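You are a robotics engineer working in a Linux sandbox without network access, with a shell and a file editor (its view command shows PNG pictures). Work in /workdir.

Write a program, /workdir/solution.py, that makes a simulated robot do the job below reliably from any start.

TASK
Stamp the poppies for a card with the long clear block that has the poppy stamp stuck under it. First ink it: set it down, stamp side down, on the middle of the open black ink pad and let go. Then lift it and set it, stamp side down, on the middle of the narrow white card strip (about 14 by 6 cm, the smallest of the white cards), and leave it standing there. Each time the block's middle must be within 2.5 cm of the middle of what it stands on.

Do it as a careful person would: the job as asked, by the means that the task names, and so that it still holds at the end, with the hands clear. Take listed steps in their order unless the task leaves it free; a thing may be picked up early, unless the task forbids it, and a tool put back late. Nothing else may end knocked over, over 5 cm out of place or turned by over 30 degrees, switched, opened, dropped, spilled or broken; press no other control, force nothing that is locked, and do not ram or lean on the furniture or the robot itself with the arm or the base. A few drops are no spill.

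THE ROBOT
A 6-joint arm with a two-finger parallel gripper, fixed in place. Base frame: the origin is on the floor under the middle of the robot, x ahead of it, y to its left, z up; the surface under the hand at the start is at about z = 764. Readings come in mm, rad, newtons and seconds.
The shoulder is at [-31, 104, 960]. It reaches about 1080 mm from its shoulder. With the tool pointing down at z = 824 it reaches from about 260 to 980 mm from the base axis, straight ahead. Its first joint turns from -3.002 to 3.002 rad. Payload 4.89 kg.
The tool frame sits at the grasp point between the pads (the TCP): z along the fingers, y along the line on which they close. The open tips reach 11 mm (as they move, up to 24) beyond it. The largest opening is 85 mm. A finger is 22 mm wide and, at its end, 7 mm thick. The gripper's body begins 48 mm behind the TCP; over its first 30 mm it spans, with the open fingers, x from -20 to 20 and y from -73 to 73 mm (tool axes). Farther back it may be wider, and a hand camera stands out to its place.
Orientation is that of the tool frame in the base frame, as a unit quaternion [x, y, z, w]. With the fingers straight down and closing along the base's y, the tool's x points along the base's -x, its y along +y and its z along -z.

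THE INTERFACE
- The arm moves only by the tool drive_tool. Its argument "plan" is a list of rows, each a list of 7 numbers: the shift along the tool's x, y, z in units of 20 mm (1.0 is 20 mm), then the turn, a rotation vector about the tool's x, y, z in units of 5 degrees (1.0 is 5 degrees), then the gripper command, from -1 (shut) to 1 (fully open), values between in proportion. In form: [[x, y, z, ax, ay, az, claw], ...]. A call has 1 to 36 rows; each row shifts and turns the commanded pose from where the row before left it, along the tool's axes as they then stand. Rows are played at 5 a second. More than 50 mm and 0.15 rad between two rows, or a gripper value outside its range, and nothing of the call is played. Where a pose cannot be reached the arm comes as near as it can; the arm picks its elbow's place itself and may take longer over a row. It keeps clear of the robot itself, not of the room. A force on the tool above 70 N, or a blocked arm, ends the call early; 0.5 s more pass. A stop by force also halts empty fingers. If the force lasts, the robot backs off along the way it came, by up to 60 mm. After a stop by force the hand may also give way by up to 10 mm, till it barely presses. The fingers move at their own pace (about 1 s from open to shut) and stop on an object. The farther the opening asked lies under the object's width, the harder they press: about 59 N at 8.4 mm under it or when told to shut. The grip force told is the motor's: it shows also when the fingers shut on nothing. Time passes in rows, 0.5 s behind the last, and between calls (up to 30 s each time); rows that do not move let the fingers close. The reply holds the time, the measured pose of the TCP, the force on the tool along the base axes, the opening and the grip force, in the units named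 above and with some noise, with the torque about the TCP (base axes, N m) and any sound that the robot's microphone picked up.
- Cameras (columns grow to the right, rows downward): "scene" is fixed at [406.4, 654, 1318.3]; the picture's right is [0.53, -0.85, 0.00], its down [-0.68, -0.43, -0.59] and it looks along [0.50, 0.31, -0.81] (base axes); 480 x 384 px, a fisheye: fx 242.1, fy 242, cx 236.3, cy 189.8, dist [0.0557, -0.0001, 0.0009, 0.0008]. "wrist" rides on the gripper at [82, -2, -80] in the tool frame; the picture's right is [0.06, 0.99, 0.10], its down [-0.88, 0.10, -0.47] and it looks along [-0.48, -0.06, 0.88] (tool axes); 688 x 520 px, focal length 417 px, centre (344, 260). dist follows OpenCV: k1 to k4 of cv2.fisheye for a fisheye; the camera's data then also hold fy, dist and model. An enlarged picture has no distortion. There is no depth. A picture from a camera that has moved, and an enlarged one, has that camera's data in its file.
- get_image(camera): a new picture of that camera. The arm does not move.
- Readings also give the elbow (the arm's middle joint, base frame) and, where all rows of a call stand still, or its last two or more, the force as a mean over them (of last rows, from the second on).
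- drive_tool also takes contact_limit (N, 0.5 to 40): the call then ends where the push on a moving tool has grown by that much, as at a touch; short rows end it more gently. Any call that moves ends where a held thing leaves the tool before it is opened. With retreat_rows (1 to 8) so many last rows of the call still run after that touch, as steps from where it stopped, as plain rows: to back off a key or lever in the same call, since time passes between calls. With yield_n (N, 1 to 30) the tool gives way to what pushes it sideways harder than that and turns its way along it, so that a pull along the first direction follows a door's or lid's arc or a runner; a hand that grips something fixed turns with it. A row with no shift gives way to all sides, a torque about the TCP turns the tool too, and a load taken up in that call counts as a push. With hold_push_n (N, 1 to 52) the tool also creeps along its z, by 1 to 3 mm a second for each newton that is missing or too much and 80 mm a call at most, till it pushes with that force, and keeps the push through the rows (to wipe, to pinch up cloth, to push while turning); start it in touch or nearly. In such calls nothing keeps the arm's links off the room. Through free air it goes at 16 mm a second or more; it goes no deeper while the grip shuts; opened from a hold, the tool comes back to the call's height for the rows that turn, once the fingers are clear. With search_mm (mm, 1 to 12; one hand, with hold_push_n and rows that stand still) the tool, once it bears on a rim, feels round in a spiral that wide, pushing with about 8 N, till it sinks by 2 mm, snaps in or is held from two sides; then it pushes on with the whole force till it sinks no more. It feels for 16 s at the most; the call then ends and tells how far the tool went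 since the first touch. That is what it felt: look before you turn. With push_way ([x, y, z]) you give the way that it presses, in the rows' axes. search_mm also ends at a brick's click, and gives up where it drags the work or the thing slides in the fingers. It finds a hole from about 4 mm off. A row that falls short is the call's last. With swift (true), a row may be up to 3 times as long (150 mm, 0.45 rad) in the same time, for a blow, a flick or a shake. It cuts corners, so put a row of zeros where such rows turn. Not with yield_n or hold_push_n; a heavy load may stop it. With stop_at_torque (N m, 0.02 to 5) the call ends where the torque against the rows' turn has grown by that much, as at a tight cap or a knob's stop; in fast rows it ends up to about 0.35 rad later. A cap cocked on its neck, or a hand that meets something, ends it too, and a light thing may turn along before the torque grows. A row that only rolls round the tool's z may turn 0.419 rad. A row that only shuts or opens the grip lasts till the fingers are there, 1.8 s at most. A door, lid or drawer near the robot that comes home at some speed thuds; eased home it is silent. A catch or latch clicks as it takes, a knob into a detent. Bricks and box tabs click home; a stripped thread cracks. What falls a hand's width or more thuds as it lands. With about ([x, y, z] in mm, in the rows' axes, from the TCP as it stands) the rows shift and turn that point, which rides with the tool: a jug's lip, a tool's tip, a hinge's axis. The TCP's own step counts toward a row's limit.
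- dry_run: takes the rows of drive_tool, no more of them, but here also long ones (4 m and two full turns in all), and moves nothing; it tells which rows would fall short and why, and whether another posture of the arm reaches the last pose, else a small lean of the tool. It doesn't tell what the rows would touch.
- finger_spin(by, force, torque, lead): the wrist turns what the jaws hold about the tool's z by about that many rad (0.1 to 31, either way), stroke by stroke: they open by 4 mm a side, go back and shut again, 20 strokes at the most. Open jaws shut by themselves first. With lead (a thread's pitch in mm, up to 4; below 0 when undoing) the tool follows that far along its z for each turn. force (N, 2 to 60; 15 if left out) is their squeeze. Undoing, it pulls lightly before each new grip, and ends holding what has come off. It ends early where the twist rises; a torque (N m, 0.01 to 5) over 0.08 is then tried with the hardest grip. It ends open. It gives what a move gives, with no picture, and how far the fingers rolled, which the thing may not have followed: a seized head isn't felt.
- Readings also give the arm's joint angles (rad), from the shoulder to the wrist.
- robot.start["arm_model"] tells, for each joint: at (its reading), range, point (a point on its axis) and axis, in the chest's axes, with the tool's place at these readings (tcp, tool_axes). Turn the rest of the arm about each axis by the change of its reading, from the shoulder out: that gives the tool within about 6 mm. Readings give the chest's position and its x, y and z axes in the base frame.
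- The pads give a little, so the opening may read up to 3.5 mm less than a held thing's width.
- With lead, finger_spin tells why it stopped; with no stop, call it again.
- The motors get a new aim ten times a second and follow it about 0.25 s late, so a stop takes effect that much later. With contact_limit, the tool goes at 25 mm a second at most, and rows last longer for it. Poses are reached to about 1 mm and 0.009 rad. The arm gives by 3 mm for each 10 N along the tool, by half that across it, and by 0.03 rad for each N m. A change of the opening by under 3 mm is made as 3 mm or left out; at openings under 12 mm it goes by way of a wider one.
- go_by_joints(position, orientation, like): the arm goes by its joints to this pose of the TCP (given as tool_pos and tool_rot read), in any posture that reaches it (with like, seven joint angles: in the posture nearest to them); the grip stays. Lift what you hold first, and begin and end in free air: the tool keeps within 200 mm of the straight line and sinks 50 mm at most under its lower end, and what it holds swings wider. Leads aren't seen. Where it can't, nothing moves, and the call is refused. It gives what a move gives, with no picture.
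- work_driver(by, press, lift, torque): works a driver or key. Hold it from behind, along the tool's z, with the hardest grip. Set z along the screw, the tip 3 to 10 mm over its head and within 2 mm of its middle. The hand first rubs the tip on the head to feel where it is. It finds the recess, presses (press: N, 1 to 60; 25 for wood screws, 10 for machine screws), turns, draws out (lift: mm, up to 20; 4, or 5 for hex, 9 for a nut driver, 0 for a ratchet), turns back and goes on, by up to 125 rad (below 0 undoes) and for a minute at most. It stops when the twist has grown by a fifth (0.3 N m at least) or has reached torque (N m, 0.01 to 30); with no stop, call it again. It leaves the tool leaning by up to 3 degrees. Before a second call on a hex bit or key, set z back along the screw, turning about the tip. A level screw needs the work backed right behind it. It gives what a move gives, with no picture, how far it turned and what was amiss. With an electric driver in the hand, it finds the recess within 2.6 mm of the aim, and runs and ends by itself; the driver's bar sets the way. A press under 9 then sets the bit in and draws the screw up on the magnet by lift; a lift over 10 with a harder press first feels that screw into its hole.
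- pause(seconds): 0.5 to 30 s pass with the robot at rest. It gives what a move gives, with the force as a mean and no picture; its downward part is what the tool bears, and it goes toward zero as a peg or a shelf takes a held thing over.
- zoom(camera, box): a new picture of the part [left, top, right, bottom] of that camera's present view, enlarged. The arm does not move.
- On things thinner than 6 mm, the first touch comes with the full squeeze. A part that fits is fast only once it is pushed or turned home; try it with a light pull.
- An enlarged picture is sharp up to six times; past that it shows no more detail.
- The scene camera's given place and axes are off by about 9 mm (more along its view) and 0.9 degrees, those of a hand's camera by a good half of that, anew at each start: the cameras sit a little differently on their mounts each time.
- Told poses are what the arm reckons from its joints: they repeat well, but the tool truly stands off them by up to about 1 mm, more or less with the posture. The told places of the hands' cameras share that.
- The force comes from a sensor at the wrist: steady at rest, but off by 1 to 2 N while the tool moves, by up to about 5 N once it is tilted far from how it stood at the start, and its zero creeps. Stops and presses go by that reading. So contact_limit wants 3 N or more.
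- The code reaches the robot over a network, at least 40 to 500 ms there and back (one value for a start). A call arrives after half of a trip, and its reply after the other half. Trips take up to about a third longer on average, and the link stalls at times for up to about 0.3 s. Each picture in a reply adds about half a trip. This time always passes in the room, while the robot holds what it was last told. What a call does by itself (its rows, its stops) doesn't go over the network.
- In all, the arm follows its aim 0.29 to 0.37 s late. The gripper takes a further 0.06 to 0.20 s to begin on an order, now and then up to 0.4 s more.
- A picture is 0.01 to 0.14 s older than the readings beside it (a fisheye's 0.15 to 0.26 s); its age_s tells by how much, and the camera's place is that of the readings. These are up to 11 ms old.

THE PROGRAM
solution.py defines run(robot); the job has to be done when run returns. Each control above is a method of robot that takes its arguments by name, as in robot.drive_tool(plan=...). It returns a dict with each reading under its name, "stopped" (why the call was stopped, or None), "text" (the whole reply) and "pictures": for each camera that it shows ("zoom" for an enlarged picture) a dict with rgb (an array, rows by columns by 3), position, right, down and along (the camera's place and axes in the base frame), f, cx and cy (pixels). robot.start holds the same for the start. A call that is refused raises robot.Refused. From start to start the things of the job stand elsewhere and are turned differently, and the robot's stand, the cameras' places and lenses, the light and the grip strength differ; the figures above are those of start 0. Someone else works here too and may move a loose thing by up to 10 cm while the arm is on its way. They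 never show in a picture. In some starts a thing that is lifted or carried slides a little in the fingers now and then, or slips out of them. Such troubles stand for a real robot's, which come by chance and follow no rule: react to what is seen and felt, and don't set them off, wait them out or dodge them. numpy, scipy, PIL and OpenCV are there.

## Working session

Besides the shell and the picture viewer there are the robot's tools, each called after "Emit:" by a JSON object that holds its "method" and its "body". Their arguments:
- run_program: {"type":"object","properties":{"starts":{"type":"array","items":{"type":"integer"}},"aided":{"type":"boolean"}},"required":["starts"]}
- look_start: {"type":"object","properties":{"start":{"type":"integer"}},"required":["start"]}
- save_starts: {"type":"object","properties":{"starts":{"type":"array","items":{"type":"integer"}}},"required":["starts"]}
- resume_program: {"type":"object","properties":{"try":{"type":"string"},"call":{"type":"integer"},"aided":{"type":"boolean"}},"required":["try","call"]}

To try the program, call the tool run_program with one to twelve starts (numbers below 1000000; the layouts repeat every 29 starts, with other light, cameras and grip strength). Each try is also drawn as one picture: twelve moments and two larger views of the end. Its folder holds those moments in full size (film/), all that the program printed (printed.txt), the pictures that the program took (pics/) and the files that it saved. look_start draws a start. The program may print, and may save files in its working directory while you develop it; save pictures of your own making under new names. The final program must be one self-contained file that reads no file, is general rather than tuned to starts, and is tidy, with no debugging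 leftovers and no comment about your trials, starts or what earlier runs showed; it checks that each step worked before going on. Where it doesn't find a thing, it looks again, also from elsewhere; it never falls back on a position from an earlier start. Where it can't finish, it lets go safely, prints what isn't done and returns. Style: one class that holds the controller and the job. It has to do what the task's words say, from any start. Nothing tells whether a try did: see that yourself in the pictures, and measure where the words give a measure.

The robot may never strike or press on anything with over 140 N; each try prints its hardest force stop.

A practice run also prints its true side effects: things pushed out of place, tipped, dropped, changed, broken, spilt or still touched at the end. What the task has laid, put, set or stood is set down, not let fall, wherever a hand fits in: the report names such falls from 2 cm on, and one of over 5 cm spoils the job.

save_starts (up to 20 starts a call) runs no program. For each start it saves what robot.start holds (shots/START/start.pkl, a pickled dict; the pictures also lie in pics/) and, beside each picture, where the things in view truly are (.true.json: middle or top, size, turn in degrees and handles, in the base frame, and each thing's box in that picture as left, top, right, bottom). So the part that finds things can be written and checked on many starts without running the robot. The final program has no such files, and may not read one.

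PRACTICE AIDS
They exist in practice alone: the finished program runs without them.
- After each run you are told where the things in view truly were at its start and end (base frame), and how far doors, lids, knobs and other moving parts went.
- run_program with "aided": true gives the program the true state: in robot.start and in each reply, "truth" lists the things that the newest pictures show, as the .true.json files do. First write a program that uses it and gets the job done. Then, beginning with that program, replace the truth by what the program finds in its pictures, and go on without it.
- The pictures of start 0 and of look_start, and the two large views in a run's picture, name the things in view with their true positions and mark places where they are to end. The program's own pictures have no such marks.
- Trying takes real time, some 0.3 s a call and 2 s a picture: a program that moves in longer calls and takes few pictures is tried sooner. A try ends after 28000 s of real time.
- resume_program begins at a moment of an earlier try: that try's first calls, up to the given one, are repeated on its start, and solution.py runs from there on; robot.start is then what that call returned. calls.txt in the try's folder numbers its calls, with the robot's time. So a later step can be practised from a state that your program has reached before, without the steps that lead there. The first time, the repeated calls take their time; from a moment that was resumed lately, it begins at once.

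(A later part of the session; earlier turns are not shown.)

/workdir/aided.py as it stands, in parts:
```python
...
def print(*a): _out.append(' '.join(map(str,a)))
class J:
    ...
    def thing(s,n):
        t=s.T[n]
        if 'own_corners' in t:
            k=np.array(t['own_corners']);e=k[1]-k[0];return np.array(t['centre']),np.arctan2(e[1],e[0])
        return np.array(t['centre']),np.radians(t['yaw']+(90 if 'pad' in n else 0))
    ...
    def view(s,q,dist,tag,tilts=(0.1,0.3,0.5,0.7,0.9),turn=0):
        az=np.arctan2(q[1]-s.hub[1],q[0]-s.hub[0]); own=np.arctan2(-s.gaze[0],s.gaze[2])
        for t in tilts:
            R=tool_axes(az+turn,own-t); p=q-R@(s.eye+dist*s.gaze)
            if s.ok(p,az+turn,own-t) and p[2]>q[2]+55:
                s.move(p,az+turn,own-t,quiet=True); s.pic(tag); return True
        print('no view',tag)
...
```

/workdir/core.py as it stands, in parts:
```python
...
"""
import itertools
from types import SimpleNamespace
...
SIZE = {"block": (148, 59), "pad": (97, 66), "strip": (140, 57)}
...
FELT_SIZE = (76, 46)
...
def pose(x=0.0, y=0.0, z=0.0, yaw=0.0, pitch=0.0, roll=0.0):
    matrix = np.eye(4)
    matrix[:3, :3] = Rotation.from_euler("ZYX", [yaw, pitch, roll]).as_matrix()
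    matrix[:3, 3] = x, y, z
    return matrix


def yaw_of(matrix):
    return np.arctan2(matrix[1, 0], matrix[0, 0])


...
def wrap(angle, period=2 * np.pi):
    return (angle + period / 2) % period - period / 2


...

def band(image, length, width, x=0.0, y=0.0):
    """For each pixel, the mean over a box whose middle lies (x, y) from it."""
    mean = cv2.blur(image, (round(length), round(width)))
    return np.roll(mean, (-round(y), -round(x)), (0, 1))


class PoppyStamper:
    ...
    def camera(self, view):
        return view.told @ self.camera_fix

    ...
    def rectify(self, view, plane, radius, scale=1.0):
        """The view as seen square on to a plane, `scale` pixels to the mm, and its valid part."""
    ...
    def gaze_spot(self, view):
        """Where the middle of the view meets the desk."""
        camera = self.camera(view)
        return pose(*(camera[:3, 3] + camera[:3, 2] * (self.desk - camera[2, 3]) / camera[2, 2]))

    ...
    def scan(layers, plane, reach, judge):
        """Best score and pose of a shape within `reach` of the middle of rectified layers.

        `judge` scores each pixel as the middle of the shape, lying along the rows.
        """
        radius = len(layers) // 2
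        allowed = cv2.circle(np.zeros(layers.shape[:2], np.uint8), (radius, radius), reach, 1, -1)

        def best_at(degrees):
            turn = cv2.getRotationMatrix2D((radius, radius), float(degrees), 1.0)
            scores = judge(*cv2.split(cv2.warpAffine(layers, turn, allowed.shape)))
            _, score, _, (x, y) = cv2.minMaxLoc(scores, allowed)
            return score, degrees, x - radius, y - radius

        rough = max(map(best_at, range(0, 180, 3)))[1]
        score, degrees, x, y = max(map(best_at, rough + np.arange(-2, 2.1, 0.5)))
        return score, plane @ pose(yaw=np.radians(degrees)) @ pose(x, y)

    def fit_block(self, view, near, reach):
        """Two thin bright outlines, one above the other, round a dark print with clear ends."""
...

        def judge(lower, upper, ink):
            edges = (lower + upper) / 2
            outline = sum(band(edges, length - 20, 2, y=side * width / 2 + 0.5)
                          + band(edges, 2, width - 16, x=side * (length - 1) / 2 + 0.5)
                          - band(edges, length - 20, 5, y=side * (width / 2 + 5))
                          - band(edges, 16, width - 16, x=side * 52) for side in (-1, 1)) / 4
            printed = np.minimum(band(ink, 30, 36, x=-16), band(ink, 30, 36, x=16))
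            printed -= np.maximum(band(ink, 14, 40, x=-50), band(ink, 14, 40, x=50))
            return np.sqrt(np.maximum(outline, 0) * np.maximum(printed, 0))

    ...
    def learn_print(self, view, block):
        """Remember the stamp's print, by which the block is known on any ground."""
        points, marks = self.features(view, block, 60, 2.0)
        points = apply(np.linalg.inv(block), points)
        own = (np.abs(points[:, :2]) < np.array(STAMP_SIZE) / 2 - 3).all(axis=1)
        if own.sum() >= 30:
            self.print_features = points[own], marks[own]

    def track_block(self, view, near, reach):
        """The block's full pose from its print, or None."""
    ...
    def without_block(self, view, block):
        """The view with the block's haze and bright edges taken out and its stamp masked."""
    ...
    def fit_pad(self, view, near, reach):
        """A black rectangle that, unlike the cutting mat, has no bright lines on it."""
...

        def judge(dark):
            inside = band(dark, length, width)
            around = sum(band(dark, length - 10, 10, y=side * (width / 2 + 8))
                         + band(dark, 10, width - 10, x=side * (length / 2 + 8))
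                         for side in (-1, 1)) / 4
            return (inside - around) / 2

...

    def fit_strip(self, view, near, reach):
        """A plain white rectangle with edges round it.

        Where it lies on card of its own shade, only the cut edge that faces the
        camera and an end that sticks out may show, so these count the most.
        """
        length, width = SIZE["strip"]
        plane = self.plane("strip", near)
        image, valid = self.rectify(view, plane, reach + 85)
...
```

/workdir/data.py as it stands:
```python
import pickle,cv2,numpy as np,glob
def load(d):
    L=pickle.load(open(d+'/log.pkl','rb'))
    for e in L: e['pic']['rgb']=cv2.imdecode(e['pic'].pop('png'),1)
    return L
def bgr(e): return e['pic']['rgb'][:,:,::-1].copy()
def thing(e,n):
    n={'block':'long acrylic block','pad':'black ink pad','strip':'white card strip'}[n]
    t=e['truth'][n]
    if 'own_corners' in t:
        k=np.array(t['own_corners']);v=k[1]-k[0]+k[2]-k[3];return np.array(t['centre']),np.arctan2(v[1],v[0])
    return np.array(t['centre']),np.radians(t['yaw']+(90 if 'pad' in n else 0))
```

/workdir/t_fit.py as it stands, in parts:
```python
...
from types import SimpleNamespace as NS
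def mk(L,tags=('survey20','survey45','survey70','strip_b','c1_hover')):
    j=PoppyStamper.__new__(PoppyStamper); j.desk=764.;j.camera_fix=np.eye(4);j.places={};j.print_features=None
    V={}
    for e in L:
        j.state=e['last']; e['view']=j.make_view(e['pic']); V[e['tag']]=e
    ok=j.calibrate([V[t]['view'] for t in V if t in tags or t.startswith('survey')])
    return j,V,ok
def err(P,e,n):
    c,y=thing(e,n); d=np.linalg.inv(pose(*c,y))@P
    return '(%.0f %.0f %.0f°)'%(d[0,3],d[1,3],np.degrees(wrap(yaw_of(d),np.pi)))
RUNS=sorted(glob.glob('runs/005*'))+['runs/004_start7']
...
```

View /workdir/view/a.png

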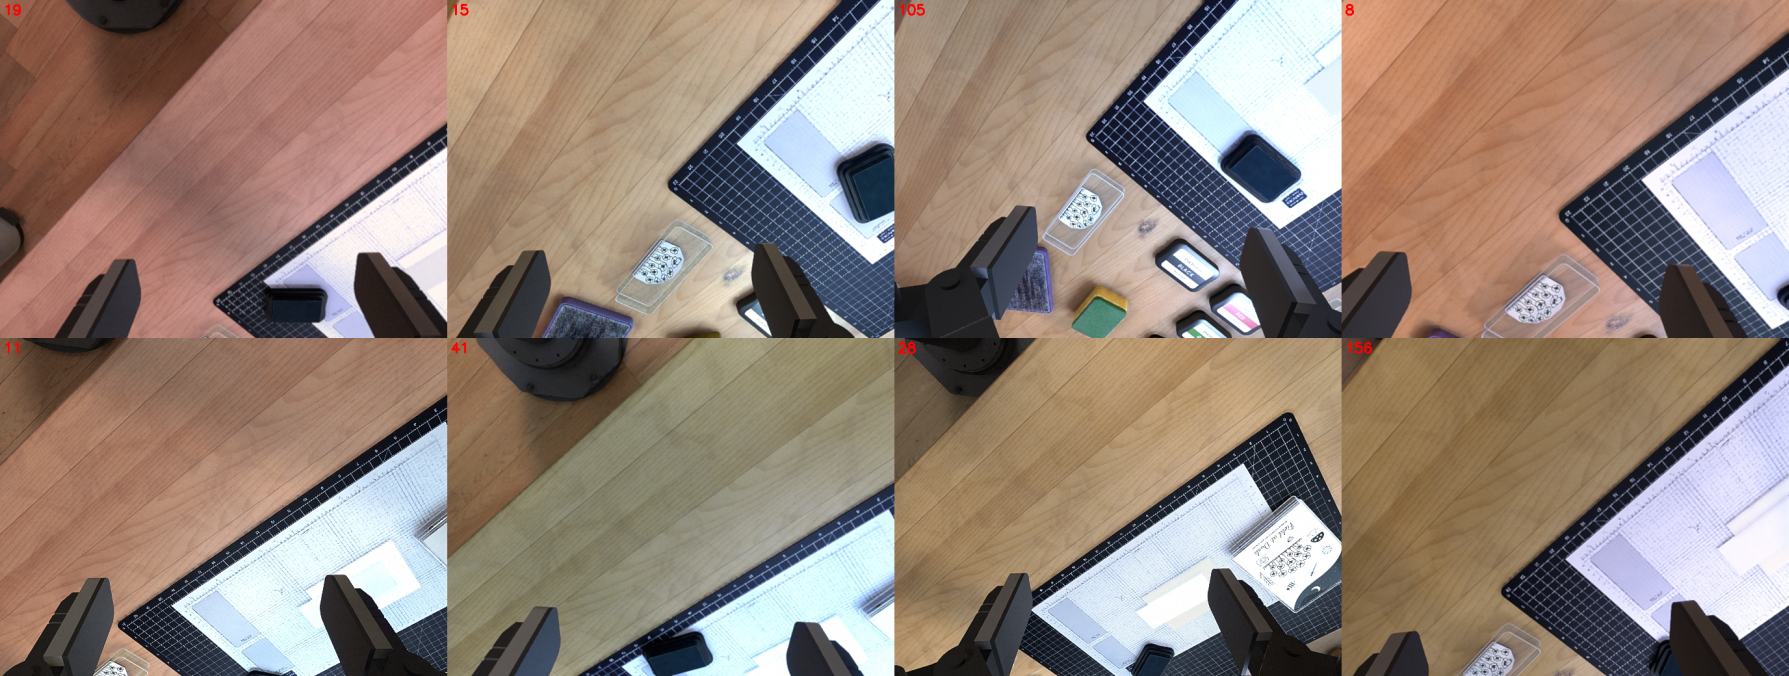

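```bash
cd /workdir; cat > t_calm.py <<'E'
from t_fit import *
slope, smooth = np.array([-1.0, 0.0, 1.0]), np.ones(7) / 7
for d in RUNS:
    L=load(d);j,V,ok=mk(L);s=f'{d[14:]:3s}'
    pickle.dump((j.camera_fix,j.desk),open(d+'/cal.pkl','wb'))
    for tag in ([t for t in V if t.startswith('survey')][-1],'strip_a','strip_az','strip_bz'):
        e=V[tag];c,y=thing(e,'strip');im,va=j.rectify(e['view'],pose(*c,y),150);im=cv2.GaussianBlur(im,(0,0),0.6)
        ac,al=((cv2.sepFilter2D(im,-1,*k)**2).sum(2) for k in((smooth,slope),(slope,smooth)))
        E=(ac+al)/2
        f=lambda M,x0,x1,y0,y1:M[150+y0:150+y1,150+x0:150+x1].mean()
        s+=' | %s in %.1f grid %.0f near %.0f far %.1f end %.0f %.1f'%(tag[-2:],f(E,-64,64,-23,23),f(E,80,120,-40,40),f(ac,-66,40,-30,-27),f(ac,-66,40,27,30),f(al,69,72,-25,25),f(al,-71,-68,-25,25))
    print(s)
E
python3 t_calm.py
```

```text
0   | 70 in 2.2 grid 23 near 262 far 208.1 end 882 327.8 | _a in 1.6 grid 41 near 697 far 321.7 end 1909 569.0 | az in 1.2 grid 39 near 1316 far 324.8 end 1653 544.3 | bz in 2.1 grid 40 near 1001 far 104.1 end 1944 390.9
1   | 70 in 1.1 grid 14 near 282 far 131.2 end 217 332.2 | _a in 1.1 grid 74 near 525 far 246.1 end 96 487.8 | az in 0.9 grid 67 near 517 far 228.8 end 82 419.3 | bz in 0.8 grid 60 near 787 far 47.1 end 144 421.9
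16  | 70 in 8.9 grid 11 near 11 far 812.3 end 12 14.5 | _a in 1.4 grid 38 near 169 far 6.1 end 112 2.7 | az in 0.9 grid 47 near 920 far 10.3 end 131 2.8 | bz in 1.3 grid 34 near 1528 far 3.8 end 128 3.2
2   | 70 in 0.9 grid 52 near 90 far 60.9 end 340 57.4 | _a in 0.5 grid 71 near 62 far 170.6 end 484 148.1 | az in 0.6 grid 54 near 111 far 239.2 end 498 214.2 | bz in 0.9 grid 55 near 198 far 149.9 end 499 263.1
21  | 70 in 0.4 grid 28 near 3 far 1.1 end 574 1.2 | _a in 0.1 grid 43 near 1 far 0.4 end 934 0.0 | az in 0.3 grid 61 near 664 far 114.3 end 1269 88.4 | bz in 0.3 grid 63 near 2930 far 42.5 end 1576 70.0
23  | 70 in 4.4 grid 37 near 142 far 2212.2 end 651 152.0 | _a in 2.7 grid 68 near 493 far 216.9 end 1363 279.7 | az in 3.6 grid 62 near 3726 far 190.0 end 2095 355.4 | bz in 5.0 grid 54 near 6269 far 179.4 end 1543 305.9
26  | 70 in 3.4 grid 42 near 57 far 63.5 end 122 53.3 | _a in 1.9 grid 68 near 174 far 70.3 end 120 32.9 | az in 1.3 grid 66 near 306 far 53.4 end 177 34.8 | bz in 1.7 grid 62 near 558 far 30.0 end 142 62.2
3   | 70 in 0.8 grid 75 near 728 far 440.0 end 57 524.9 | _a in 0.4 grid 73 near 637 far 637.0 end 143 491.9 | az in 0.5 grid 58 near 1417 far 1937.7 end 143 1430.6 | bz in 0.7 grid 63 near 2233 far 1406.1 end 166 1412.5
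4   | 70 in 233.0 grid 410 near 293 far 300.0 end 444 338.0 | _a in 0.5 grid 48 near 497 far 212.1 end 779 429.6 | az in 1.2 grid 52 near 2010 far 428.9 end 1750 690.4 | bz in 1.7 grid 49 near 2535 far 254.6 end 1928 635.3
5   | 70 in 2.3 grid 107 near 495 far 232.0 end 50 414.5 | _a in 1.1 grid 78 near 518 far 270.4 end 38 478.5 | az in 0.8 grid 68 near 875 far 219.0 end 37 396.2 | bz in 1.0 grid 67 near 2498 far 35.8 end 54 460.4
6   | 70 in 4.6 grid 297 near 38 far 20.1 end 150 8.5 | _a in 3.3 grid 265 near 267 far 18.2 end 47 20.1 | az in 2.2 grid 221 near 502 far 13.9 end 34 16.6 | bz in 2.3 grid 262 near 2271 far 12.1 end 41 9.5
8   | 70 in 0.6 grid 42 near 13 far 2.9 end 611 2.6 | _a in 0.5 grid 55 near 276 far 2.6 end 1188 2.4 | az in 0.9 grid 64 near 2217 far 5.5 end 1419 12.0 | bz in 1.2 grid 52 near 3553 far 5.5 end 1452 5.2
7   | 75 in 0.1 grid 0 near 0 far 0.1 end 0 0.1 | _a in 0.1 grid 4 near 20 far 3.5 end 2 4.4 | az in 0.2 grid 41 near 771 far 18.3 end 129 11.6 | bz in 0.2 grid 39 near 3705 far 12.0 end 152 17.5
```

```bash
cd /workdir; python3 - <<'E'
s=open('core.py').read()
s=s.replace("""        `judge` scores each pixel as the middle of the shape, lying along the rows.
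""","""        `judge` gets a yaw and the layers turned by it, and scores each pixel as
        the middle of the shape, lying along the rows.
""")
s=s.replace("scores = judge(*cv2.split(cv2.warpAffine(layers, turn, allowed.shape)))","turned = cv2.split(cv2.warpAffine(layers, turn, allowed.shape))\n            scores = judge(np.radians(degrees), *turned)")
s=s.replace("def judge(lower,","def judge(_, lower,").replace("def judge(dark)","def judge(_, dark)")
a=s.index("    def fit_strip")
s=s[:a]+'''    def fit_felt(self, view, pad):
        """Centre a bare pad on its felt, which is a shade lighter than the rim round it."""
        length, width = FELT_SIZE
        plane = self.plane("pad", pad)
        shade = np.log(self.rectify(view, plane, 70)[0].mean(axis=2) + 5)

        def judge(_, shade):
            steps = []
            for side in (-1, 1):
                steps.append(band(shade, length - 8, 3, y=side * (width / 2 - 1))
                             - band(shade, length - 8, 3, y=side * (width / 2 + 2)))
                steps.append(band(shade, 3, width - 8, x=side * (length / 2 - 1))
                             - band(shade, 3, width - 8, x=side * (length / 2 + 2)))
            black = band(shade, length, width) < np.percentile(shade, 20) + 0.3
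            return black * sum(np.tanh(np.maximum(step, 0) / 0.3) for step in steps) / 4

        score, felt = self.scan(shade, plane, 12, judge)
        agrees = abs(wrap(yaw_of(felt) - yaw_of(pad), np.pi)) < 0.2
        return felt if agrees and score > 0.3 else pad

    def fit_strip(self, view, near, reach):
        """A plain white rectangle with edges round it.

        Where it lies on card of its own shade, only the cut edge that faces the
        camera and an end that sticks out may show, so these count the most.
        """
        length, width = SIZE["strip"]
        plane = self.plane("strip", near)
        image, valid = self.rectify(view, plane, reach + 85)
        white = valid * (image.min(axis=2) > 0.45 * np.percentile(view.rgb.min(axis=2), 98))
        layers = np.dstack([cv2.GaussianBlur(image, (0, 0), 0.6), white.astype(np.float32)])
        step, smooth = np.array([1, 0, -3, 0, 3, 0, -1]) / 3, np.ones(7) / 7

        def judge(yaw, red, green, blue, white):
            across, along = (sum(cv2.sepFilter2D(c, -1, *kernels) ** 2 for c in (red, green, blue))
                             for kernels in ((smooth, step), (step, smooth)))
            unrest = np.sqrt(band(across + along, length - 12, width - 12) / 2 + 0.2)

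            def evidence(energy, size, spots):
                level = np.sqrt(band(energy, *size) + 0.2) / 1.25
                return [np.maximum(1 - unrest / shifted(level, x, y), 0) for x, y in spots]

            sides = [evidence(across, (length / 5 - 3, 3),
                              [(k * length / 5, side * width / 2) for k in range(-2, 3)])
                     for side in (-1, 1)]
            ends = [evidence(along, (3, width / 2 - 3),
                             [(end * length / 2, k * width / 4) for k in (-1, 1)])
                    for end in (-1, 1)]
            overall = sum(itertools.chain(*sides, *ends)) / 14
            camera_y = (np.linalg.inv(plane @ pose(yaw=yaw)) @ self.camera(view))[1, 3]
            facing = functools.reduce(np.minimum, sides[int(camera_y > 0)])
            free_end = np.maximum(*(functools.reduce(np.minimum, [*end, sides[0][k], sides[1][k]])
                                    for end, k in zip(ends, (0, -1))))
            plain = (band(white, length, width) > 0.93) / (1 + (unrest / 5) ** 4)
            return plain * (overall + facing + 2 * free_end) / 4

        return self.scan(layers, plane, reach, judge)
'''
s=s.replace('''def band(image, length, width, x=0.0, y=0.0):
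    """For each pixel, the mean over a box whose middle lies (x, y) from it."""
    mean = cv2.blur(image, (round(length), round(width)))
    return np.roll(mean, (-round(y), -round(x)), (0, 1))
''','''def shifted(image, x, y):
    return np.roll(image, (-round(y), -round(x)), (0, 1))


def band(image, length, width, x=0.0, y=0.0):
    """For each pixel, the mean over a box whose middle lies (x, y) from it."""
    return shifted(cv2.blur(image, (round(length), round(width))), x, y)
''').replace("import itertools","import functools\nimport itertools")
open('core.py','w').write(s)
s=open('t_fit.py').read()
s=s.replace("def mk(L,tags=","def mk(L,d=None,tags=").replace("    ok=j.calibrate","    if d: j.camera_fix,j.desk=pickle.load(open(d+'/cal.pkl','rb')); return j,V,True\n    ok=j.calibrate")
open('t_fit.py','w').write(s)
E
cat > t_strip.py <<'E'
from t_fit import *
import copy
from multiprocessing import Pool
cv2.setNumThreads(1)
rng=np.random.default_rng(0)
def over(j,e,level):
    c,y=thing(e,'strip');im,_=j.rectify(e['view'],pose(*c,y),130);g=level/np.median(im[100:160,210:250].min(2))
    v=copy.copy(e['view']);v.rgb=np.clip(np.clip(v.rgb*g,0,255)+rng.normal(0,.8,v.rgb.shape),0,255).round().astype(np.float32);return v
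def one(d):
    L=load(d);j,V,ok=mk(L,d);s=f'{d[14:]:3s}'
    for tag,e in V.items():
        if tag.startswith('survey') and tag[-2:]>'30': sc,P=j.fit_strip(e['view'],j.gaze_spot(e['view']),300)
        elif tag in('strip_a','strip_az','strip_bz'): sc,P=j.fit_strip(e['view'],pose(*(thing(e,'strip')[0]+[20,-15,0])),130)
        else: continue
        s+=f' | {tag[-2:]} {sc:.2f} {err(P,e,"strip")}'
    e=V['strip_bz']
    for lv in (255,275,310):
        sc,P=j.fit_strip(over(j,e,lv),pose(*(thing(e,'strip')[0]+[20,-15,0])),130);s+=f' | {lv} {sc:.2f} {err(P,e,"strip")}'
    return s
for s in Pool(2).imap(one,RUNS): print(s,flush=True)
E
time python3 t_strip.py
cat > t_track.py <<'E'
from t_fit import *
for d in RUNS:
    L=load(d);j,V,ok=mk(L,d);s=f'{d[14:]:3s}'
    e=V['pad'];sc,P=j.fit_pad(e['view'],pose(*thing(e,'pad')[0]),100);s+=' felt'+err(j.fit_felt(e['view'],P),e,'pad')
    e=V['block'];sc,B=j.fit_block(e['view'],pose(*thing(e,'block')[0]),100);j.learn_print(e['view'],B);s+=' n%d'%len(j.print_features[0])
    for tag in ('c1_hover','c1_lift','c1_over','c1_after','c2_over','end'):
        if tag not in V: continue
        e=V[tag];c,y=thing(e,'block');B=j.track_block(e['view'],pose(*(c+[25,-20,-3]),y+.7),100)
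        if B is None: s+=f' | {tag} NONE';continue
        D=np.linalg.inv(pose(*c,y))@B
        s+=' | %s %.0f %.0f %.0f %.0f° t%.1f'%(tag[3:],D[0,3],D[1,3],D[2,3]+8,np.degrees(wrap(yaw_of(D),np.pi)),np.degrees(np.arccos(D[2,2])))
        if tag in('c1_over','c1_after'):
            sc,P=j.fit_pad(j.without_block(e['view'],B),pose(*thing(e,'pad')[0]),100);s+=f' PAD {sc:.2f}'+err(P,e,'pad')
    e=V[[t for t in V if t.startswith('survey')][-1]];c,y=thing(e,'strip')
    s+=' case:'+str(j.track_block(e['view'],pose(*c,y)@pose(-200,40,10),100) is not None)
    print(s)
E
time python3 t_track.py
```

```text
0   | 45 0.37 (171 -66 -89°) | 70 0.74 (0 -1 0°) | _a 0.90 (-0 -0 -0°) | az 0.94 (-0 -0 -0°) | bz 0.92 (-0 -1 -0°) | 255 0.77 (4 -1 3°) | 275 0.51 (75 4 6°) | 310 0.48 (-9 17 -63°)
1   | 45 0.41 (381 -159 2°) | 70 0.69 (0 -4 -3°) | _a 0.91 (1 -1 0°) | az 0.91 (1 -2 -0°) | bz 0.91 (2 -1 0°) | 255 0.88 (2 -2 -1°) | 275 0.81 (1 -2 0°) | 310 0.65 (-61 0 -5°)
16  | 45 0.43 (172 -62 -89°) | 70 0.46 (170 -63 -88°) | _a 0.71 (5 1 0°) | az 0.82 (1 0 -1°) | bz 0.72 (2 2 1°) | 255 0.79 (2 3 3°) | 275 0.73 (-104 21 -79°) | 310 0.74 (-105 18 -78°)
2   | 45 0.80 (-1 0 -0°) | 70 0.80 (-0 -1 0°) | _a 0.89 (-1 -1 0°) | az 0.92 (-1 -1 0°) | bz 0.91 (-1 0 0°) | 255 0.62 (1 2 2°) | 275 0.59 (19 -6 21°) | 310 0.51 (-105 13 -82°)
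21  | 45 0.55 (-1 4 -3°) | 70 0.58 (-2 1 0°) | _a 0.62 (-0 0 0°) | az 0.96 (-1 0 0°) | bz 0.95 (-0 1 -0°) | 255 0.77 (1 1 4°) | 275 0.63 (1 1 3°) | 310 0.52 (54 92 3°)
23  | 45 0.57 (10 -1 -0°) | 70 0.28 (-154 -114 44°) | _a 0.89 (1 -0 -1°) | az 0.94 (1 -0 1°) | bz 0.90 (1 -1 -0°) | 255 0.83 (-1 -1 -2°) | 275 0.77 (0 -1 -2°) | 310 0.59 (1 0 -2°)
26  | 45 0.37 (148 21 42°) | 70 0.43 (-40 -25 1°) | _a 0.80 (3 -1 0°) | az 0.83 (3 -0 1°) | bz 0.81 (1 -2 1°) | 255 0.79 (4 -1 2°) | 275 0.70 (4 -1 2°) | 310 0.57 (-103 17 -75°)
3   | 45 0.91 (-0 -0 0°) | 70 0.89 (-1 -1 0°) | _a 0.93 (-2 -1 0°) | az 0.96 (-1 -1 -0°) | bz 0.95 (-1 -0 0°) | 255 0.79 (2 1 3°) | 275 0.70 (3 1 3°) | 310 0.60 (-105 13 -79°)
4   | 45 0.38 (380 -157 3°) | 70 0.53 (-2 51 -72°) | _a 0.91 (-0 -0 -0°) | az 0.94 (-0 -0 -0°) | bz 0.92 (-0 1 0°) | 255 0.80 (4 0 4°) | 275 0.74 (4 0 4°) | 310 0.67 (-105 14 -78°)
5   | 45 0.33 (22 13 -19°) | 70 0.85 (5 -0 0°) | _a 0.88 (4 -1 0°) | az 0.90 (2 -0 -0°) | bz 0.90 (2 1 -0°) | 255 0.83 (-0 2 2°) | 275 0.79 (-0 2 2°) | 310 0.66 (-104 17 -80°)
6   | 45 0.60 (5 -1 1°) | 70 0.54 (4 -1 1°) | _a 0.74 (4 1 0°) | az 0.81 (4 1 0°) | bz 0.76 (4 -0 2°) | 255 0.77 (4 -0 2°) | 275 0.78 (71 2 6°) | 310 0.74 (73 3 6°)
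8   | 45 0.66 (-29 -23 1°) | 70 0.75 (1 -1 0°) | _a 0.85 (2 1 0°) | az 0.91 (2 -0 -0°) | bz 0.88 (2 -0 -0°) | 255 0.77 (6 -0 3°) | 275 0.52 (15 49 88°) | 310 0.52 (76 50 85°)
7   | 45 0.54 (127 -46 -10°) | 75 0.56 (-111 49 -76°) | _a 0.69 (4 -1 -1°) | az 0.88 (4 1 1°) | bz 0.88 (1 0 0°) | 255 0.80 (4 1 3°) | 275 0.71 (4 1 2°) | 310 0.49 (-63 15 9°)
0   felt(0 0 -0°) n449 | hover -1 -0 3 0° t0.5 | lift -0 -0 2 -0° t0.7 | over 0 0 2 -0° t0.4 PAD 0.36(15 5 -30°) | after -0 0 2 -0° t0.4 PAD 0.53(-88 -1 -86°) | over 0 -1 2 0° t0.5 |  -1 -0 2 -0° t0.7 case:False
1   felt(0 -10 -0°) n394 | hover -1 0 4 -0° t0.5 | lift -0 0 3 0° t0.2 | over 0 0 3 -0° t0.8 PAD 0.41(-30 -14 85°) | after -0 -1 3 -0° t0.4 PAD 0.59(95 -2 74°) | over 0 0 3 0° t0.4 |  0 -0 3 -0° t1.2 case:False
16  felt(2 1 0°) n472 | hover 2 1 -2 0° t0.4 | lift 2 1 -1 0° t0.7 | over 2 1 -1 1° t0.4 PAD 0.49(84 55 -43°) | after 1 1 -1 -0° t0.6 PAD 0.53(56 34 -63°) | over 1 1 -1 1° t0.7 |  -1 -1 -3 1° t1.1 case:False
2   felt(-0 1 0°) n373 | hover -0 2 -1 0° t0.1 | lift -1 2 -2 0° t0.8 | over -1 2 -1 -0° t0.4 PAD 0.34(16 -17 90°) | after -1 2 -1 0° t0.1 PAD 0.40(-54 -10 78°) | over 0 0 -1 0° t0.5 |  -1 0 -2 0° t0.6 case:True
21  felt(1 1 0°) n390 | hover -1 1 -1 0° t0.1 | lift -1 1 0 0° t0.4 | over -1 0 -0 0° t0.4 PAD 0.35(2 -2 1°) | after -1 0 0 0° t0.2 PAD 0.39(-51 -8 12°) | over -0 -0 0 -0° t0.3 |  -1 0 0 0° t0.9 case:False
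23  felt(6 -1 2°) n411 | hover 1 -1 2 0° t0.5 | lift 1 -1 1 1° t0.7 | over 1 -0 1 0° t0.3 PAD 0.44(-49 2 -63°) | after 0 -0 1 0° t0.9 PAD 0.40(-37 1 -56°) | over 1 -1 1 1° t0.8 |  1 -0 1 0° t1.1 case:False
26  felt(0 13 -7°) n379 | hover -0 -0 3 -0° t0.6 | lift -0 -0 3 -0° t0.3 | over -1 0 3 -0° t0.1 PAD 0.36(21 14 -87°) | after -0 0 3 -0° t0.2 PAD 0.53(-90 -5 84°) | over 0 -1 3 -0° t0.5 |  0 1 3 0° t0.2 case:False
3   felt(10 2 -3°) n330 | hover -1 1 -1 -0° t0.5 | lift -1 1 -0 1° t1.0 | over -1 0 -0 0° t0.8 PAD 0.36(48 -10 -65°) | after -1 0 -1 1° t0.2 PAD 0.36(44 -1 -65°) | over -1 -1 -0 0° t1.2 |  -1 0 -0 0° t1.0 case:False
4   felt(-0 5 0°) n441 | hover 1 1 -1 -0° t0.4 | lift -0 0 -0 1° t0.2 | over 0 -0 -1 0° t0.4 PAD 0.38(63 -4 87°) | after -0 0 -0 0° t0.5 PAD 0.39(55 -5 67°) | over -0 -0 -1 0° t0.4 |  -0 -0 -0 1° t0.4 case:False
5   felt(1 6 1°) n350 | hover 1 1 1 -1° t0.4 case:False
6   felt(-1 3 0°) n370 | hover -0 -1 1 0° t0.1 | lift -1 -1 0 -0° t0.5 | over -1 -1 -0 0° t0.1 PAD 0.29(0 2 -2°) | after -1 -1 1 0° t0.3 PAD 0.53(-86 -7 -82°) | over -0 -1 1 -0° t0.2 |  -0 -0 1 0° t0.3 case:False
8   felt(-2 1 -2°) n466 | hover 1 -0 2 -0° t0.3 | lift 1 -0 1 -0° t0.3 | over -0 1 1 0° t3.6 PAD 0.59(55 5 -88°) | after 1 0 1 0° t0.1 PAD 0.56(49 4 84°) | over 1 -0 1 -0° t2.5 |  2 1 2 -0° t0.4 case:False
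7   felt(-0 3 5°) n329 | hover 0 1 1 0° t0.2 | lift 1 1 -0 0° t0.6 | over -0 1 0 0° t0.4 PAD 0.31(0 0 4°) | after 1 1 0 0° t0.1 PAD 0.40(-0 4 0°) | over 1 1 1 0° t0.1 |  1 1 0 0° t0.7 case:False
real	2m43.174s
user	4m24.562s
sys	0m28.774s

real	0m38.691s
user	0m41.557s
sys	0m2.367s
```

```bash
cd /workdir && ls && cat core.py
```

```text
aided.py
core.py
data.py
expo.py
mont.py
pics
runs
shots
solution.py
start0
summ.py
t_cal.py
t_calm.py
t_crop.py
t_crop2.py
t_fit.py
t_strip.py
t_track.py
t_v.py
view
"""Ink the poppy stamp on the black pad, then stand it on the white card strip.

Lengths are in mm and angles in rad. A pose is a 4 x 4 matrix in the base frame.
A thing's x axis runs along its length and its z axis points up. The block's
origin is the middle of its underside, where the print shows; the origin of the
pad and of the strip is the middle of the top face.
"""
import functools
import itertools
from types import SimpleNamespace

import cv2
import numpy as np
from scipy.optimize import least_squares
from scipy.spatial.transform import Rotation

# The things: length and width, and how far the origin lies above the desk.
SIZE = {"block": (148, 59), "pad": (97, 66), "strip": (140, 57)}
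LEVEL = {"block": 3.5, "pad": 21.0, "strip": 5.5}
BLOCK_THICKNESS = 16.0
STAMP_SIZE = (78, 54)
STAMP_THICKNESS = LEVEL["block"]
FELT_SIZE = (76, 46)
MAT_THICKNESS = 3.0
NOMINAL_DESK = 764.0

TOOL_DOWN = np.diag([-1.0, 1.0, -1.0, 1.0])


def pose(x=0.0, y=0.0, z=0.0, yaw=0.0, pitch=0.0, roll=0.0):
    matrix = np.eye(4)
    matrix[:3, :3] = Rotation.from_euler("ZYX", [yaw, pitch, roll]).as_matrix()
    matrix[:3, 3] = x, y, z
    return matrix


def yaw_of(matrix):
    return np.arctan2(matrix[1, 0], matrix[0, 0])


def apply(matrix, points):
    return np.asarray(points, float) @ matrix[:3, :3].T + matrix[:3, 3]


def gap(one, other):
    """Level distance between the origins of two poses."""
    return float(np.linalg.norm(one[:2, 3] - other[:2, 3]))


def wrap(angle, period=2 * np.pi):
    return (angle + period / 2) % period - period / 2


def corners(size, *heights):
    return [(x * size[0] / 2, y * size[1] / 2, z) for z in heights
            for x, y in ((-1, -1), (1, -1), (1, 1), (-1, 1))]


def disc(diameter):
    return cv2.getStructuringElement(cv2.MORPH_ELLIPSE, (diameter, diameter))


def shifted(image, x, y):
    return np.roll(image, (-round(y), -round(x)), (0, 1))


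def band(image, length, width, x=0.0, y=0.0):
    """For each pixel, the mean over a box whose middle lies (x, y) from it."""
    return shifted(cv2.blur(image, (round(length), round(width))), x, y)


class PoppyStamper:
    """The controller and the job."""

    def __init__(self, robot):
        self.robot = robot
        self.state = robot.start
        self.desk = NOMINAL_DESK
        self.camera_fix = np.eye(4)
        self.print_features = None
        self.places = {}

    # ------------------------------------------------------------ pictures

    def tool(self):
        matrix = pose(*self.state["tool_pos"])
        matrix[:3, :3] = Rotation.from_quat(self.state["tool_rot"]).as_matrix()
        return matrix

    def make_view(self, picture):
        """A wrist picture with its camera and a mask of what the hand leaves free."""
        told = pose(*picture["position"])
        told[:3, :3] = np.column_stack([picture[k] for k in ("right", "down", "along")])
        lens = np.array([[picture["f"], 0, picture["cx"] - 0.5],
                         [0, picture["f"], picture["cy"] - 0.5], [0, 0, 1]])
        rgb = np.asarray(picture["rgb"], np.float32)
        view = SimpleNamespace(rgb=rgb, told=told, lens=lens,
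                               free=np.ones(rgb.shape[:2], np.uint8))
        half = self.state["gripper_width"] / 2
        parts = [corners((46, 150), -46, -70)]
        for side in (-1, 1):
            tip = itertools.product((-15, 15), (half - 3, half + 14), (26 - half / 4,))
            root = itertools.product((-25, 25), (half - 14, 78), (-48,))
            parts.append(np.array([*tip, *root]) * (1, side, 1))
        for part in parts:
            view.free[self.silhouette(view, apply(self.tool(), part))] = 0
        return view

    def camera(self, view):
        return view.told @ self.camera_fix

    def project(self, view, points):
        pixels = apply(np.linalg.inv(self.camera(view)), points) @ view.lens.T
        return pixels[:, :2] / np.maximum(pixels[:, 2:], 5.0)

    def silhouette(self, view, points):
        mask = np.zeros(view.free.shape, np.uint8)
        hull = cv2.convexHull(self.project(view, points).round().astype(np.int32))
        return cv2.fillConvexPoly(mask, hull, 1) > 0

    def rectify(self, view, plane, radius, scale=1.0):
        """The view as seen square on to a plane, `scale` pixels to the mm, and its valid part."""
        camera = self.camera(view)
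        local = np.linalg.inv(camera) @ plane @ pose(-radius, -radius)
        warp = view.lens @ (local[:3, [0, 1, 3]] / (scale, scale, 1))
        shrink = view.lens[0, 0] / np.linalg.norm(camera[:3, 3] - plane[:3, 3]) / scale
        source = cv2.GaussianBlur(view.rgb, (0, 0), 0.4 * shrink) if shrink > 1.2 else view.rgb
        size = (round(2 * radius * scale) + 1,) * 2
        image = cv2.warpPerspective(source, warp, size, borderMode=cv2.BORDER_REPLICATE,
                                    flags=cv2.INTER_LINEAR | cv2.WARP_INVERSE_MAP)
        valid = cv2.warpPerspective(view.free, warp, size,
                                    flags=cv2.INTER_NEAREST | cv2.WARP_INVERSE_MAP)
        return image, valid

    def features(self, view, plane, radius, scale):
        """SIFT features of the rectified view: points in the base frame, and descriptors."""
        image, valid = self.rectify(view, plane, radius, scale)
        grey = cv2.normalize(np.sqrt(image.mean(axis=2)), None, 0, 255, cv2.NORM_MINMAX, cv2.CV_8U)
        keys, marks = cv2.SIFT_create(2500, contrastThreshold=0.02).detectAndCompute(grey, valid)
        flat = np.reshape([key.pt for key in keys], (-1, 2)) / scale - radius
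        return apply(plane, np.column_stack([flat, np.zeros(len(flat))])), marks

    @staticmethod
    def match(one, other):
        """The points of two sets of features that belong together."""
        pairs = []
        if min(len(one[0]), len(other[0])) >= 2:
            pairs = [a for a, b in cv2.BFMatcher().knnMatch(one[1], other[1], k=2)
                     if a.distance < 0.8 * b.distance]
        return one[0][[a.queryIdx for a in pairs]], other[0][[a.trainIdx for a in pairs]]

    def gaze_spot(self, view):
        """Where the middle of the view meets the desk."""
        camera = self.camera(view)
        return pose(*(camera[:3, 3] + camera[:3, 2] * (self.desk - camera[2, 3]) / camera[2, 2]))

    def calibrate(self, views):
        """Find how the camera truly sits, so that the views' rays meet, and the desk's height."""
        found = [self.features(view, self.gaze_spot(view), 400, 1.0) for view in views]
        pairs = []
        for i, j in itertools.combinations(range(len(views)), 2):
            points = self.match(found[i], found[j])
            near = np.linalg.norm(points[0] - points[1], axis=1) < 35
            if near.sum() >= 8:
                pairs.append([(views[k], apply(np.linalg.inv(self.camera(views[k])), p[near]))
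                              for k, p in zip((i, j), points)])
        if len(pairs) < 3:
            return False

        def as_fix(error):
            return pose(*(4.0 * error[:3]), *(0.008 * error[3:]))

        def meet(error):
            fix, misses, heights = as_fix(error), [], []
            for (view_a, rays_a), (view_b, rays_b) in pairs:
                a, b = view_a.told @ fix, view_b.told @ fix
                rays_a, rays_b = rays_a @ a[:3, :3].T, rays_b @ b[:3, :3].T
                base, normal = b[:3, 3] - a[:3, 3], np.cross(rays_a, rays_b)
                square = (normal ** 2).sum(axis=1)
                misses.append(normal @ base / np.sqrt(square))
                along = (np.cross(base, rays_b) * normal).sum(axis=1) / square
                heights.append(a[2, 3] + along * rays_a[:, 2])
            return np.concatenate(misses), np.concatenate(heights)

        error = np.zeros(6)
        for loss in ("soft_l1", "cauchy"):
            error = least_squares(lambda e: np.concatenate([2 * meet(e)[0], e, e, e]),
                                  error, loss=loss).x
        misses, heights = meet(error)
        good = np.abs(misses) < 1.0
        if good.sum() < 40:
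            return False
        self.camera_fix = as_fix(error)
        self.desk = float(np.median(heights[good])) - MAT_THICKNESS
        return True

    # --------------------------------------------------- things in a picture

    def plane(self, name, near):
        return pose(*near[:2, 3], self.desk + LEVEL[name])

    @staticmethod
    def scan(layers, plane, reach, judge):
        """Best score and pose of a shape within `reach` of the middle of rectified layers.

        `judge` gets a yaw and the layers turned by it, and scores each pixel as
        the middle of the shape, lying along the rows.
        """
        radius = len(layers) // 2
        allowed = cv2.circle(np.zeros(layers.shape[:2], np.uint8), (radius, radius), reach, 1, -1)

        def best_at(degrees):
            turn = cv2.getRotationMatrix2D((radius, radius), float(degrees), 1.0)
            turned = cv2.split(cv2.warpAffine(layers, turn, allowed.shape))
            scores = judge(np.radians(degrees), *turned)
            _, score, _, (x, y) = cv2.minMaxLoc(scores, allowed)
            return score, degrees, x - radius, y - radius

        rough = max(map(best_at, range(0, 180, 3)))[1]
        score, degrees, x, y = max(map(best_at, rough + np.arange(-2, 2.1, 0.5)))
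        return score, plane @ pose(yaw=np.radians(degrees)) @ pose(x, y)

    def fit_block(self, view, near, reach):
        """Two thin bright outlines, one above the other, round a dark print with clear ends."""
        length, width = SIZE["block"]
        plane, layers = self.plane("block", near), []
        for height, operation, scale in ((0, cv2.MORPH_TOPHAT, 0.1),
                                         (BLOCK_THICKNESS, cv2.MORPH_TOPHAT, 0.1),
                                         (0, cv2.MORPH_BLACKHAT, 0.3)):
            image, valid = self.rectify(view, plane @ pose(z=height), reach + 85)
            lines = cv2.morphologyEx(np.log(image[..., 1:].mean(axis=2) + 10), operation, disc(7))
            layers.append(valid * lines / (lines + scale))

        def judge(_, lower, upper, ink):
            edges = (lower + upper) / 2
            outline = sum(band(edges, length - 20, 2, y=side * width / 2 + 0.5)
                          + band(edges, 2, width - 16, x=side * (length - 1) / 2 + 0.5)
                          - band(edges, length - 20, 5, y=side * (width / 2 + 5))
                          - band(edges, 16, width - 16, x=side * 52) for side in (-1, 1)) / 4
            printed = np.minimum(band(ink, 30, 36, x=-16), band(ink, 30, 36, x=16))
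            printed -= np.maximum(band(ink, 14, 40, x=-50), band(ink, 14, 40, x=50))
            return np.sqrt(np.maximum(outline, 0) * np.maximum(printed, 0))

        return self.scan(np.dstack(layers), plane, reach, judge)

    def learn_print(self, view, block):
        """Remember the stamp's print, by which the block is known on any ground."""
        points, marks = self.features(view, block, 60, 2.0)
        points = apply(np.linalg.inv(block), points)
        own = (np.abs(points[:, :2]) < np.array(STAMP_SIZE) / 2 - 3).all(axis=1)
        if own.sum() >= 30:
            self.print_features = points[own], marks[own]

    def track_block(self, view, near, reach):
        """The block's full pose from its print, or None."""
        model, seen = self.match(self.print_features, self.features(view, near, reach + 45, 2.0))
        if len(model) < 12:
            return None
        flat = apply(np.linalg.inv(near), seen)
        shift, good = cv2.estimateAffine2D(model[:, :2].copy(), flat[:, :2].copy(),
                                           ransacReprojThreshold=2.0)
        if shift is None or good.sum() < 12 or np.linalg.det(shift[:, :2]) < 0.4:
            return None
        good = good.ravel() > 0
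        model, pixels = model[good], self.project(view, seen[good])
        rough = near @ pose(*shift[:, 2], yaw=yaw_of(shift))
        fit = least_squares(
            lambda step: (self.project(view, apply(rough @ pose(*step), model)) - pixels).ravel(),
            np.zeros(6), loss="soft_l1", f_scale=0.5, x_scale=[1, 1, 1, 0.02, 0.02, 0.02])
        return rough @ pose(*fit.x) if np.median(np.abs(fit.fun)) < 1.0 else None

    def without_block(self, view, block):
        """The view with the block's haze and bright edges taken out and its stamp masked."""
        body = apply(block, corners(SIZE["block"], 0, BLOCK_THICKNESS))
        stamp = self.silhouette(view, apply(block, corners(STAMP_SIZE, 0, -STAMP_THICKNESS)))
        free = view.free * ~stamp
        hazy = self.silhouette(view, body) & (free > 0)
        if not hazy.any():
            return view
        pixels_per_mm = view.lens[0, 0] / np.linalg.norm(self.camera(view)[:3, 3] - block[:3, 3])
        rims = self.project(view, body).round().astype(np.int32).reshape(2, 4, 2)
        edges = cv2.polylines(np.zeros_like(free), list(rims), True, 1, round(8 * pixels_per_mm))
        opened = cv2.morphologyEx(view.rgb, cv2.MORPH_OPEN, disc(round(5 * pixels_per_mm) | 1))
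        rgb = np.where(edges[..., None] > 0, opened, view.rgb)
        black, white = np.percentile(rgb[(free > 0) & ~hazy], [0.5, 98], axis=0)
        haze = np.clip(np.percentile(rgb[hazy & (edges == 0)], 3, axis=0) - black, 0, 0.4 * white)
        rgb[hazy] = np.maximum((rgb[hazy] - haze) / (1 - haze / white), 0)
        return SimpleNamespace(rgb=rgb, told=view.told, lens=view.lens, free=free)

    def fit_pad(self, view, near, reach):
        """A black rectangle that, unlike the cutting mat, has no bright lines on it."""
        length, width = SIZE["pad"]
        half_way = pose(z=(LEVEL["pad"] - MAT_THICKNESS) / 2)
        plane = self.plane("pad", near) @ np.linalg.inv(half_way)
        image, valid = self.rectify(view, plane, reach + 85)
        white = np.percentile(view.rgb[..., 1], 98)
        light = cv2.GaussianBlur(image[..., 1], (0, 0), 0.7) / white * valid
        closed = cv2.morphologyEx(light, cv2.MORPH_CLOSE, disc(17))
        lines = closed - cv2.blur(cv2.erode(light, disc(7)), (5, 5))
        dark = 1 - 2 * np.clip(np.maximum((closed - 0.25) / 0.2, (lines - 0.1) / 0.1), 0, 1)

        def judge(_, dark):
            inside = band(dark, length, width)
            around = sum(band(dark, length - 10, 10, y=side * (width / 2 + 8))
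                         + band(dark, 10, width - 10, x=side * (length / 2 + 8))
                         for side in (-1, 1)) / 4
            return (inside - around) / 2

        score, place = self.scan((dark * valid).astype(np.float32), plane, reach, judge)
        return score, place @ half_way

    def fit_felt(self, view, pad):
        """Centre a bare pad on its felt, which is a shade lighter than the rim round it."""
        length, width = FELT_SIZE
        plane = self.plane("pad", pad)
        shade = np.log(self.rectify(view, plane, 70)[0].mean(axis=2) + 5)

        def judge(_, shade):
            steps = []
            for side in (-1, 1):
                steps.append(band(shade, length - 8, 3, y=side * (width / 2 - 1))
                             - band(shade, length - 8, 3, y=side * (width / 2 + 2)))
                steps.append(band(shade, 3, width - 8, x=side * (length / 2 - 1))
                             - band(shade, 3, width - 8, x=side * (length / 2 + 2)))
            black = band(shade, length, width) < np.percentile(shade, 20) + 0.3
            return black * sum(np.tanh(np.maximum(step, 0) / 0.3) for step in steps) / 4

        score, felt = self.scan(shade, plane, 12, judge)
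        agrees = abs(wrap(yaw_of(felt) - yaw_of(pad), np.pi)) < 0.2
        return felt if agrees and score > 0.3 else pad

    def fit_strip(self, view, near, reach):
        """A plain white rectangle with edges round it.

        Where it lies on card of its own shade, only the cut edge that faces the
        camera and an end that sticks out may show, so these count the most.
        """
        length, width = SIZE["strip"]
        plane = self.plane("strip", near)
        image, valid = self.rectify(view, plane, reach + 85)
        white = valid * (image.min(axis=2) > 0.45 * np.percentile(view.rgb.min(axis=2), 98))
        layers = np.dstack([cv2.GaussianBlur(image, (0, 0), 0.6), white.astype(np.float32)])
        step, smooth = np.array([1, 0, -3, 0, 3, 0, -1]) / 3, np.ones(7) / 7

        def judge(yaw, red, green, blue, white):
            across, along = (sum(cv2.sepFilter2D(c, -1, *kernels) ** 2 for c in (red, green, blue))
                             for kernels in ((smooth, step), (step, smooth)))
            unrest = np.sqrt(band(across + along, length - 12, width - 12) / 2 + 0.2)

            def evidence(energy, size, spots):
                level = np.sqrt(band(energy, *size) + 0.2) / 1.25
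                return [np.maximum(1 - unrest / shifted(level, x, y), 0) for x, y in spots]

            sides = [evidence(across, (length / 5 - 3, 3),
                              [(k * length / 5, side * width / 2) for k in range(-2, 3)])
                     for side in (-1, 1)]
            ends = [evidence(along, (3, width / 2 - 3),
                             [(end * length / 2, k * width / 4) for k in (-1, 1)])
                    for end in (-1, 1)]
            overall = sum(itertools.chain(*sides, *ends)) / 14
            camera_y = (np.linalg.inv(plane @ pose(yaw=yaw)) @ self.camera(view))[1, 3]
            facing = functools.reduce(np.minimum, sides[int(camera_y > 0)])
            free_end = np.maximum(*(functools.reduce(np.minimum, [*end, sides[0][k], sides[1][k]])
                                    for end, k in zip(ends, (0, -1))))
            plain = (band(white, length, width) > 0.93) / (1 + (unrest / 5) ** 4)
            return plain * (overall + facing + 2 * free_end) / 4

        return self.scan(layers, plane, reach, judge)
```

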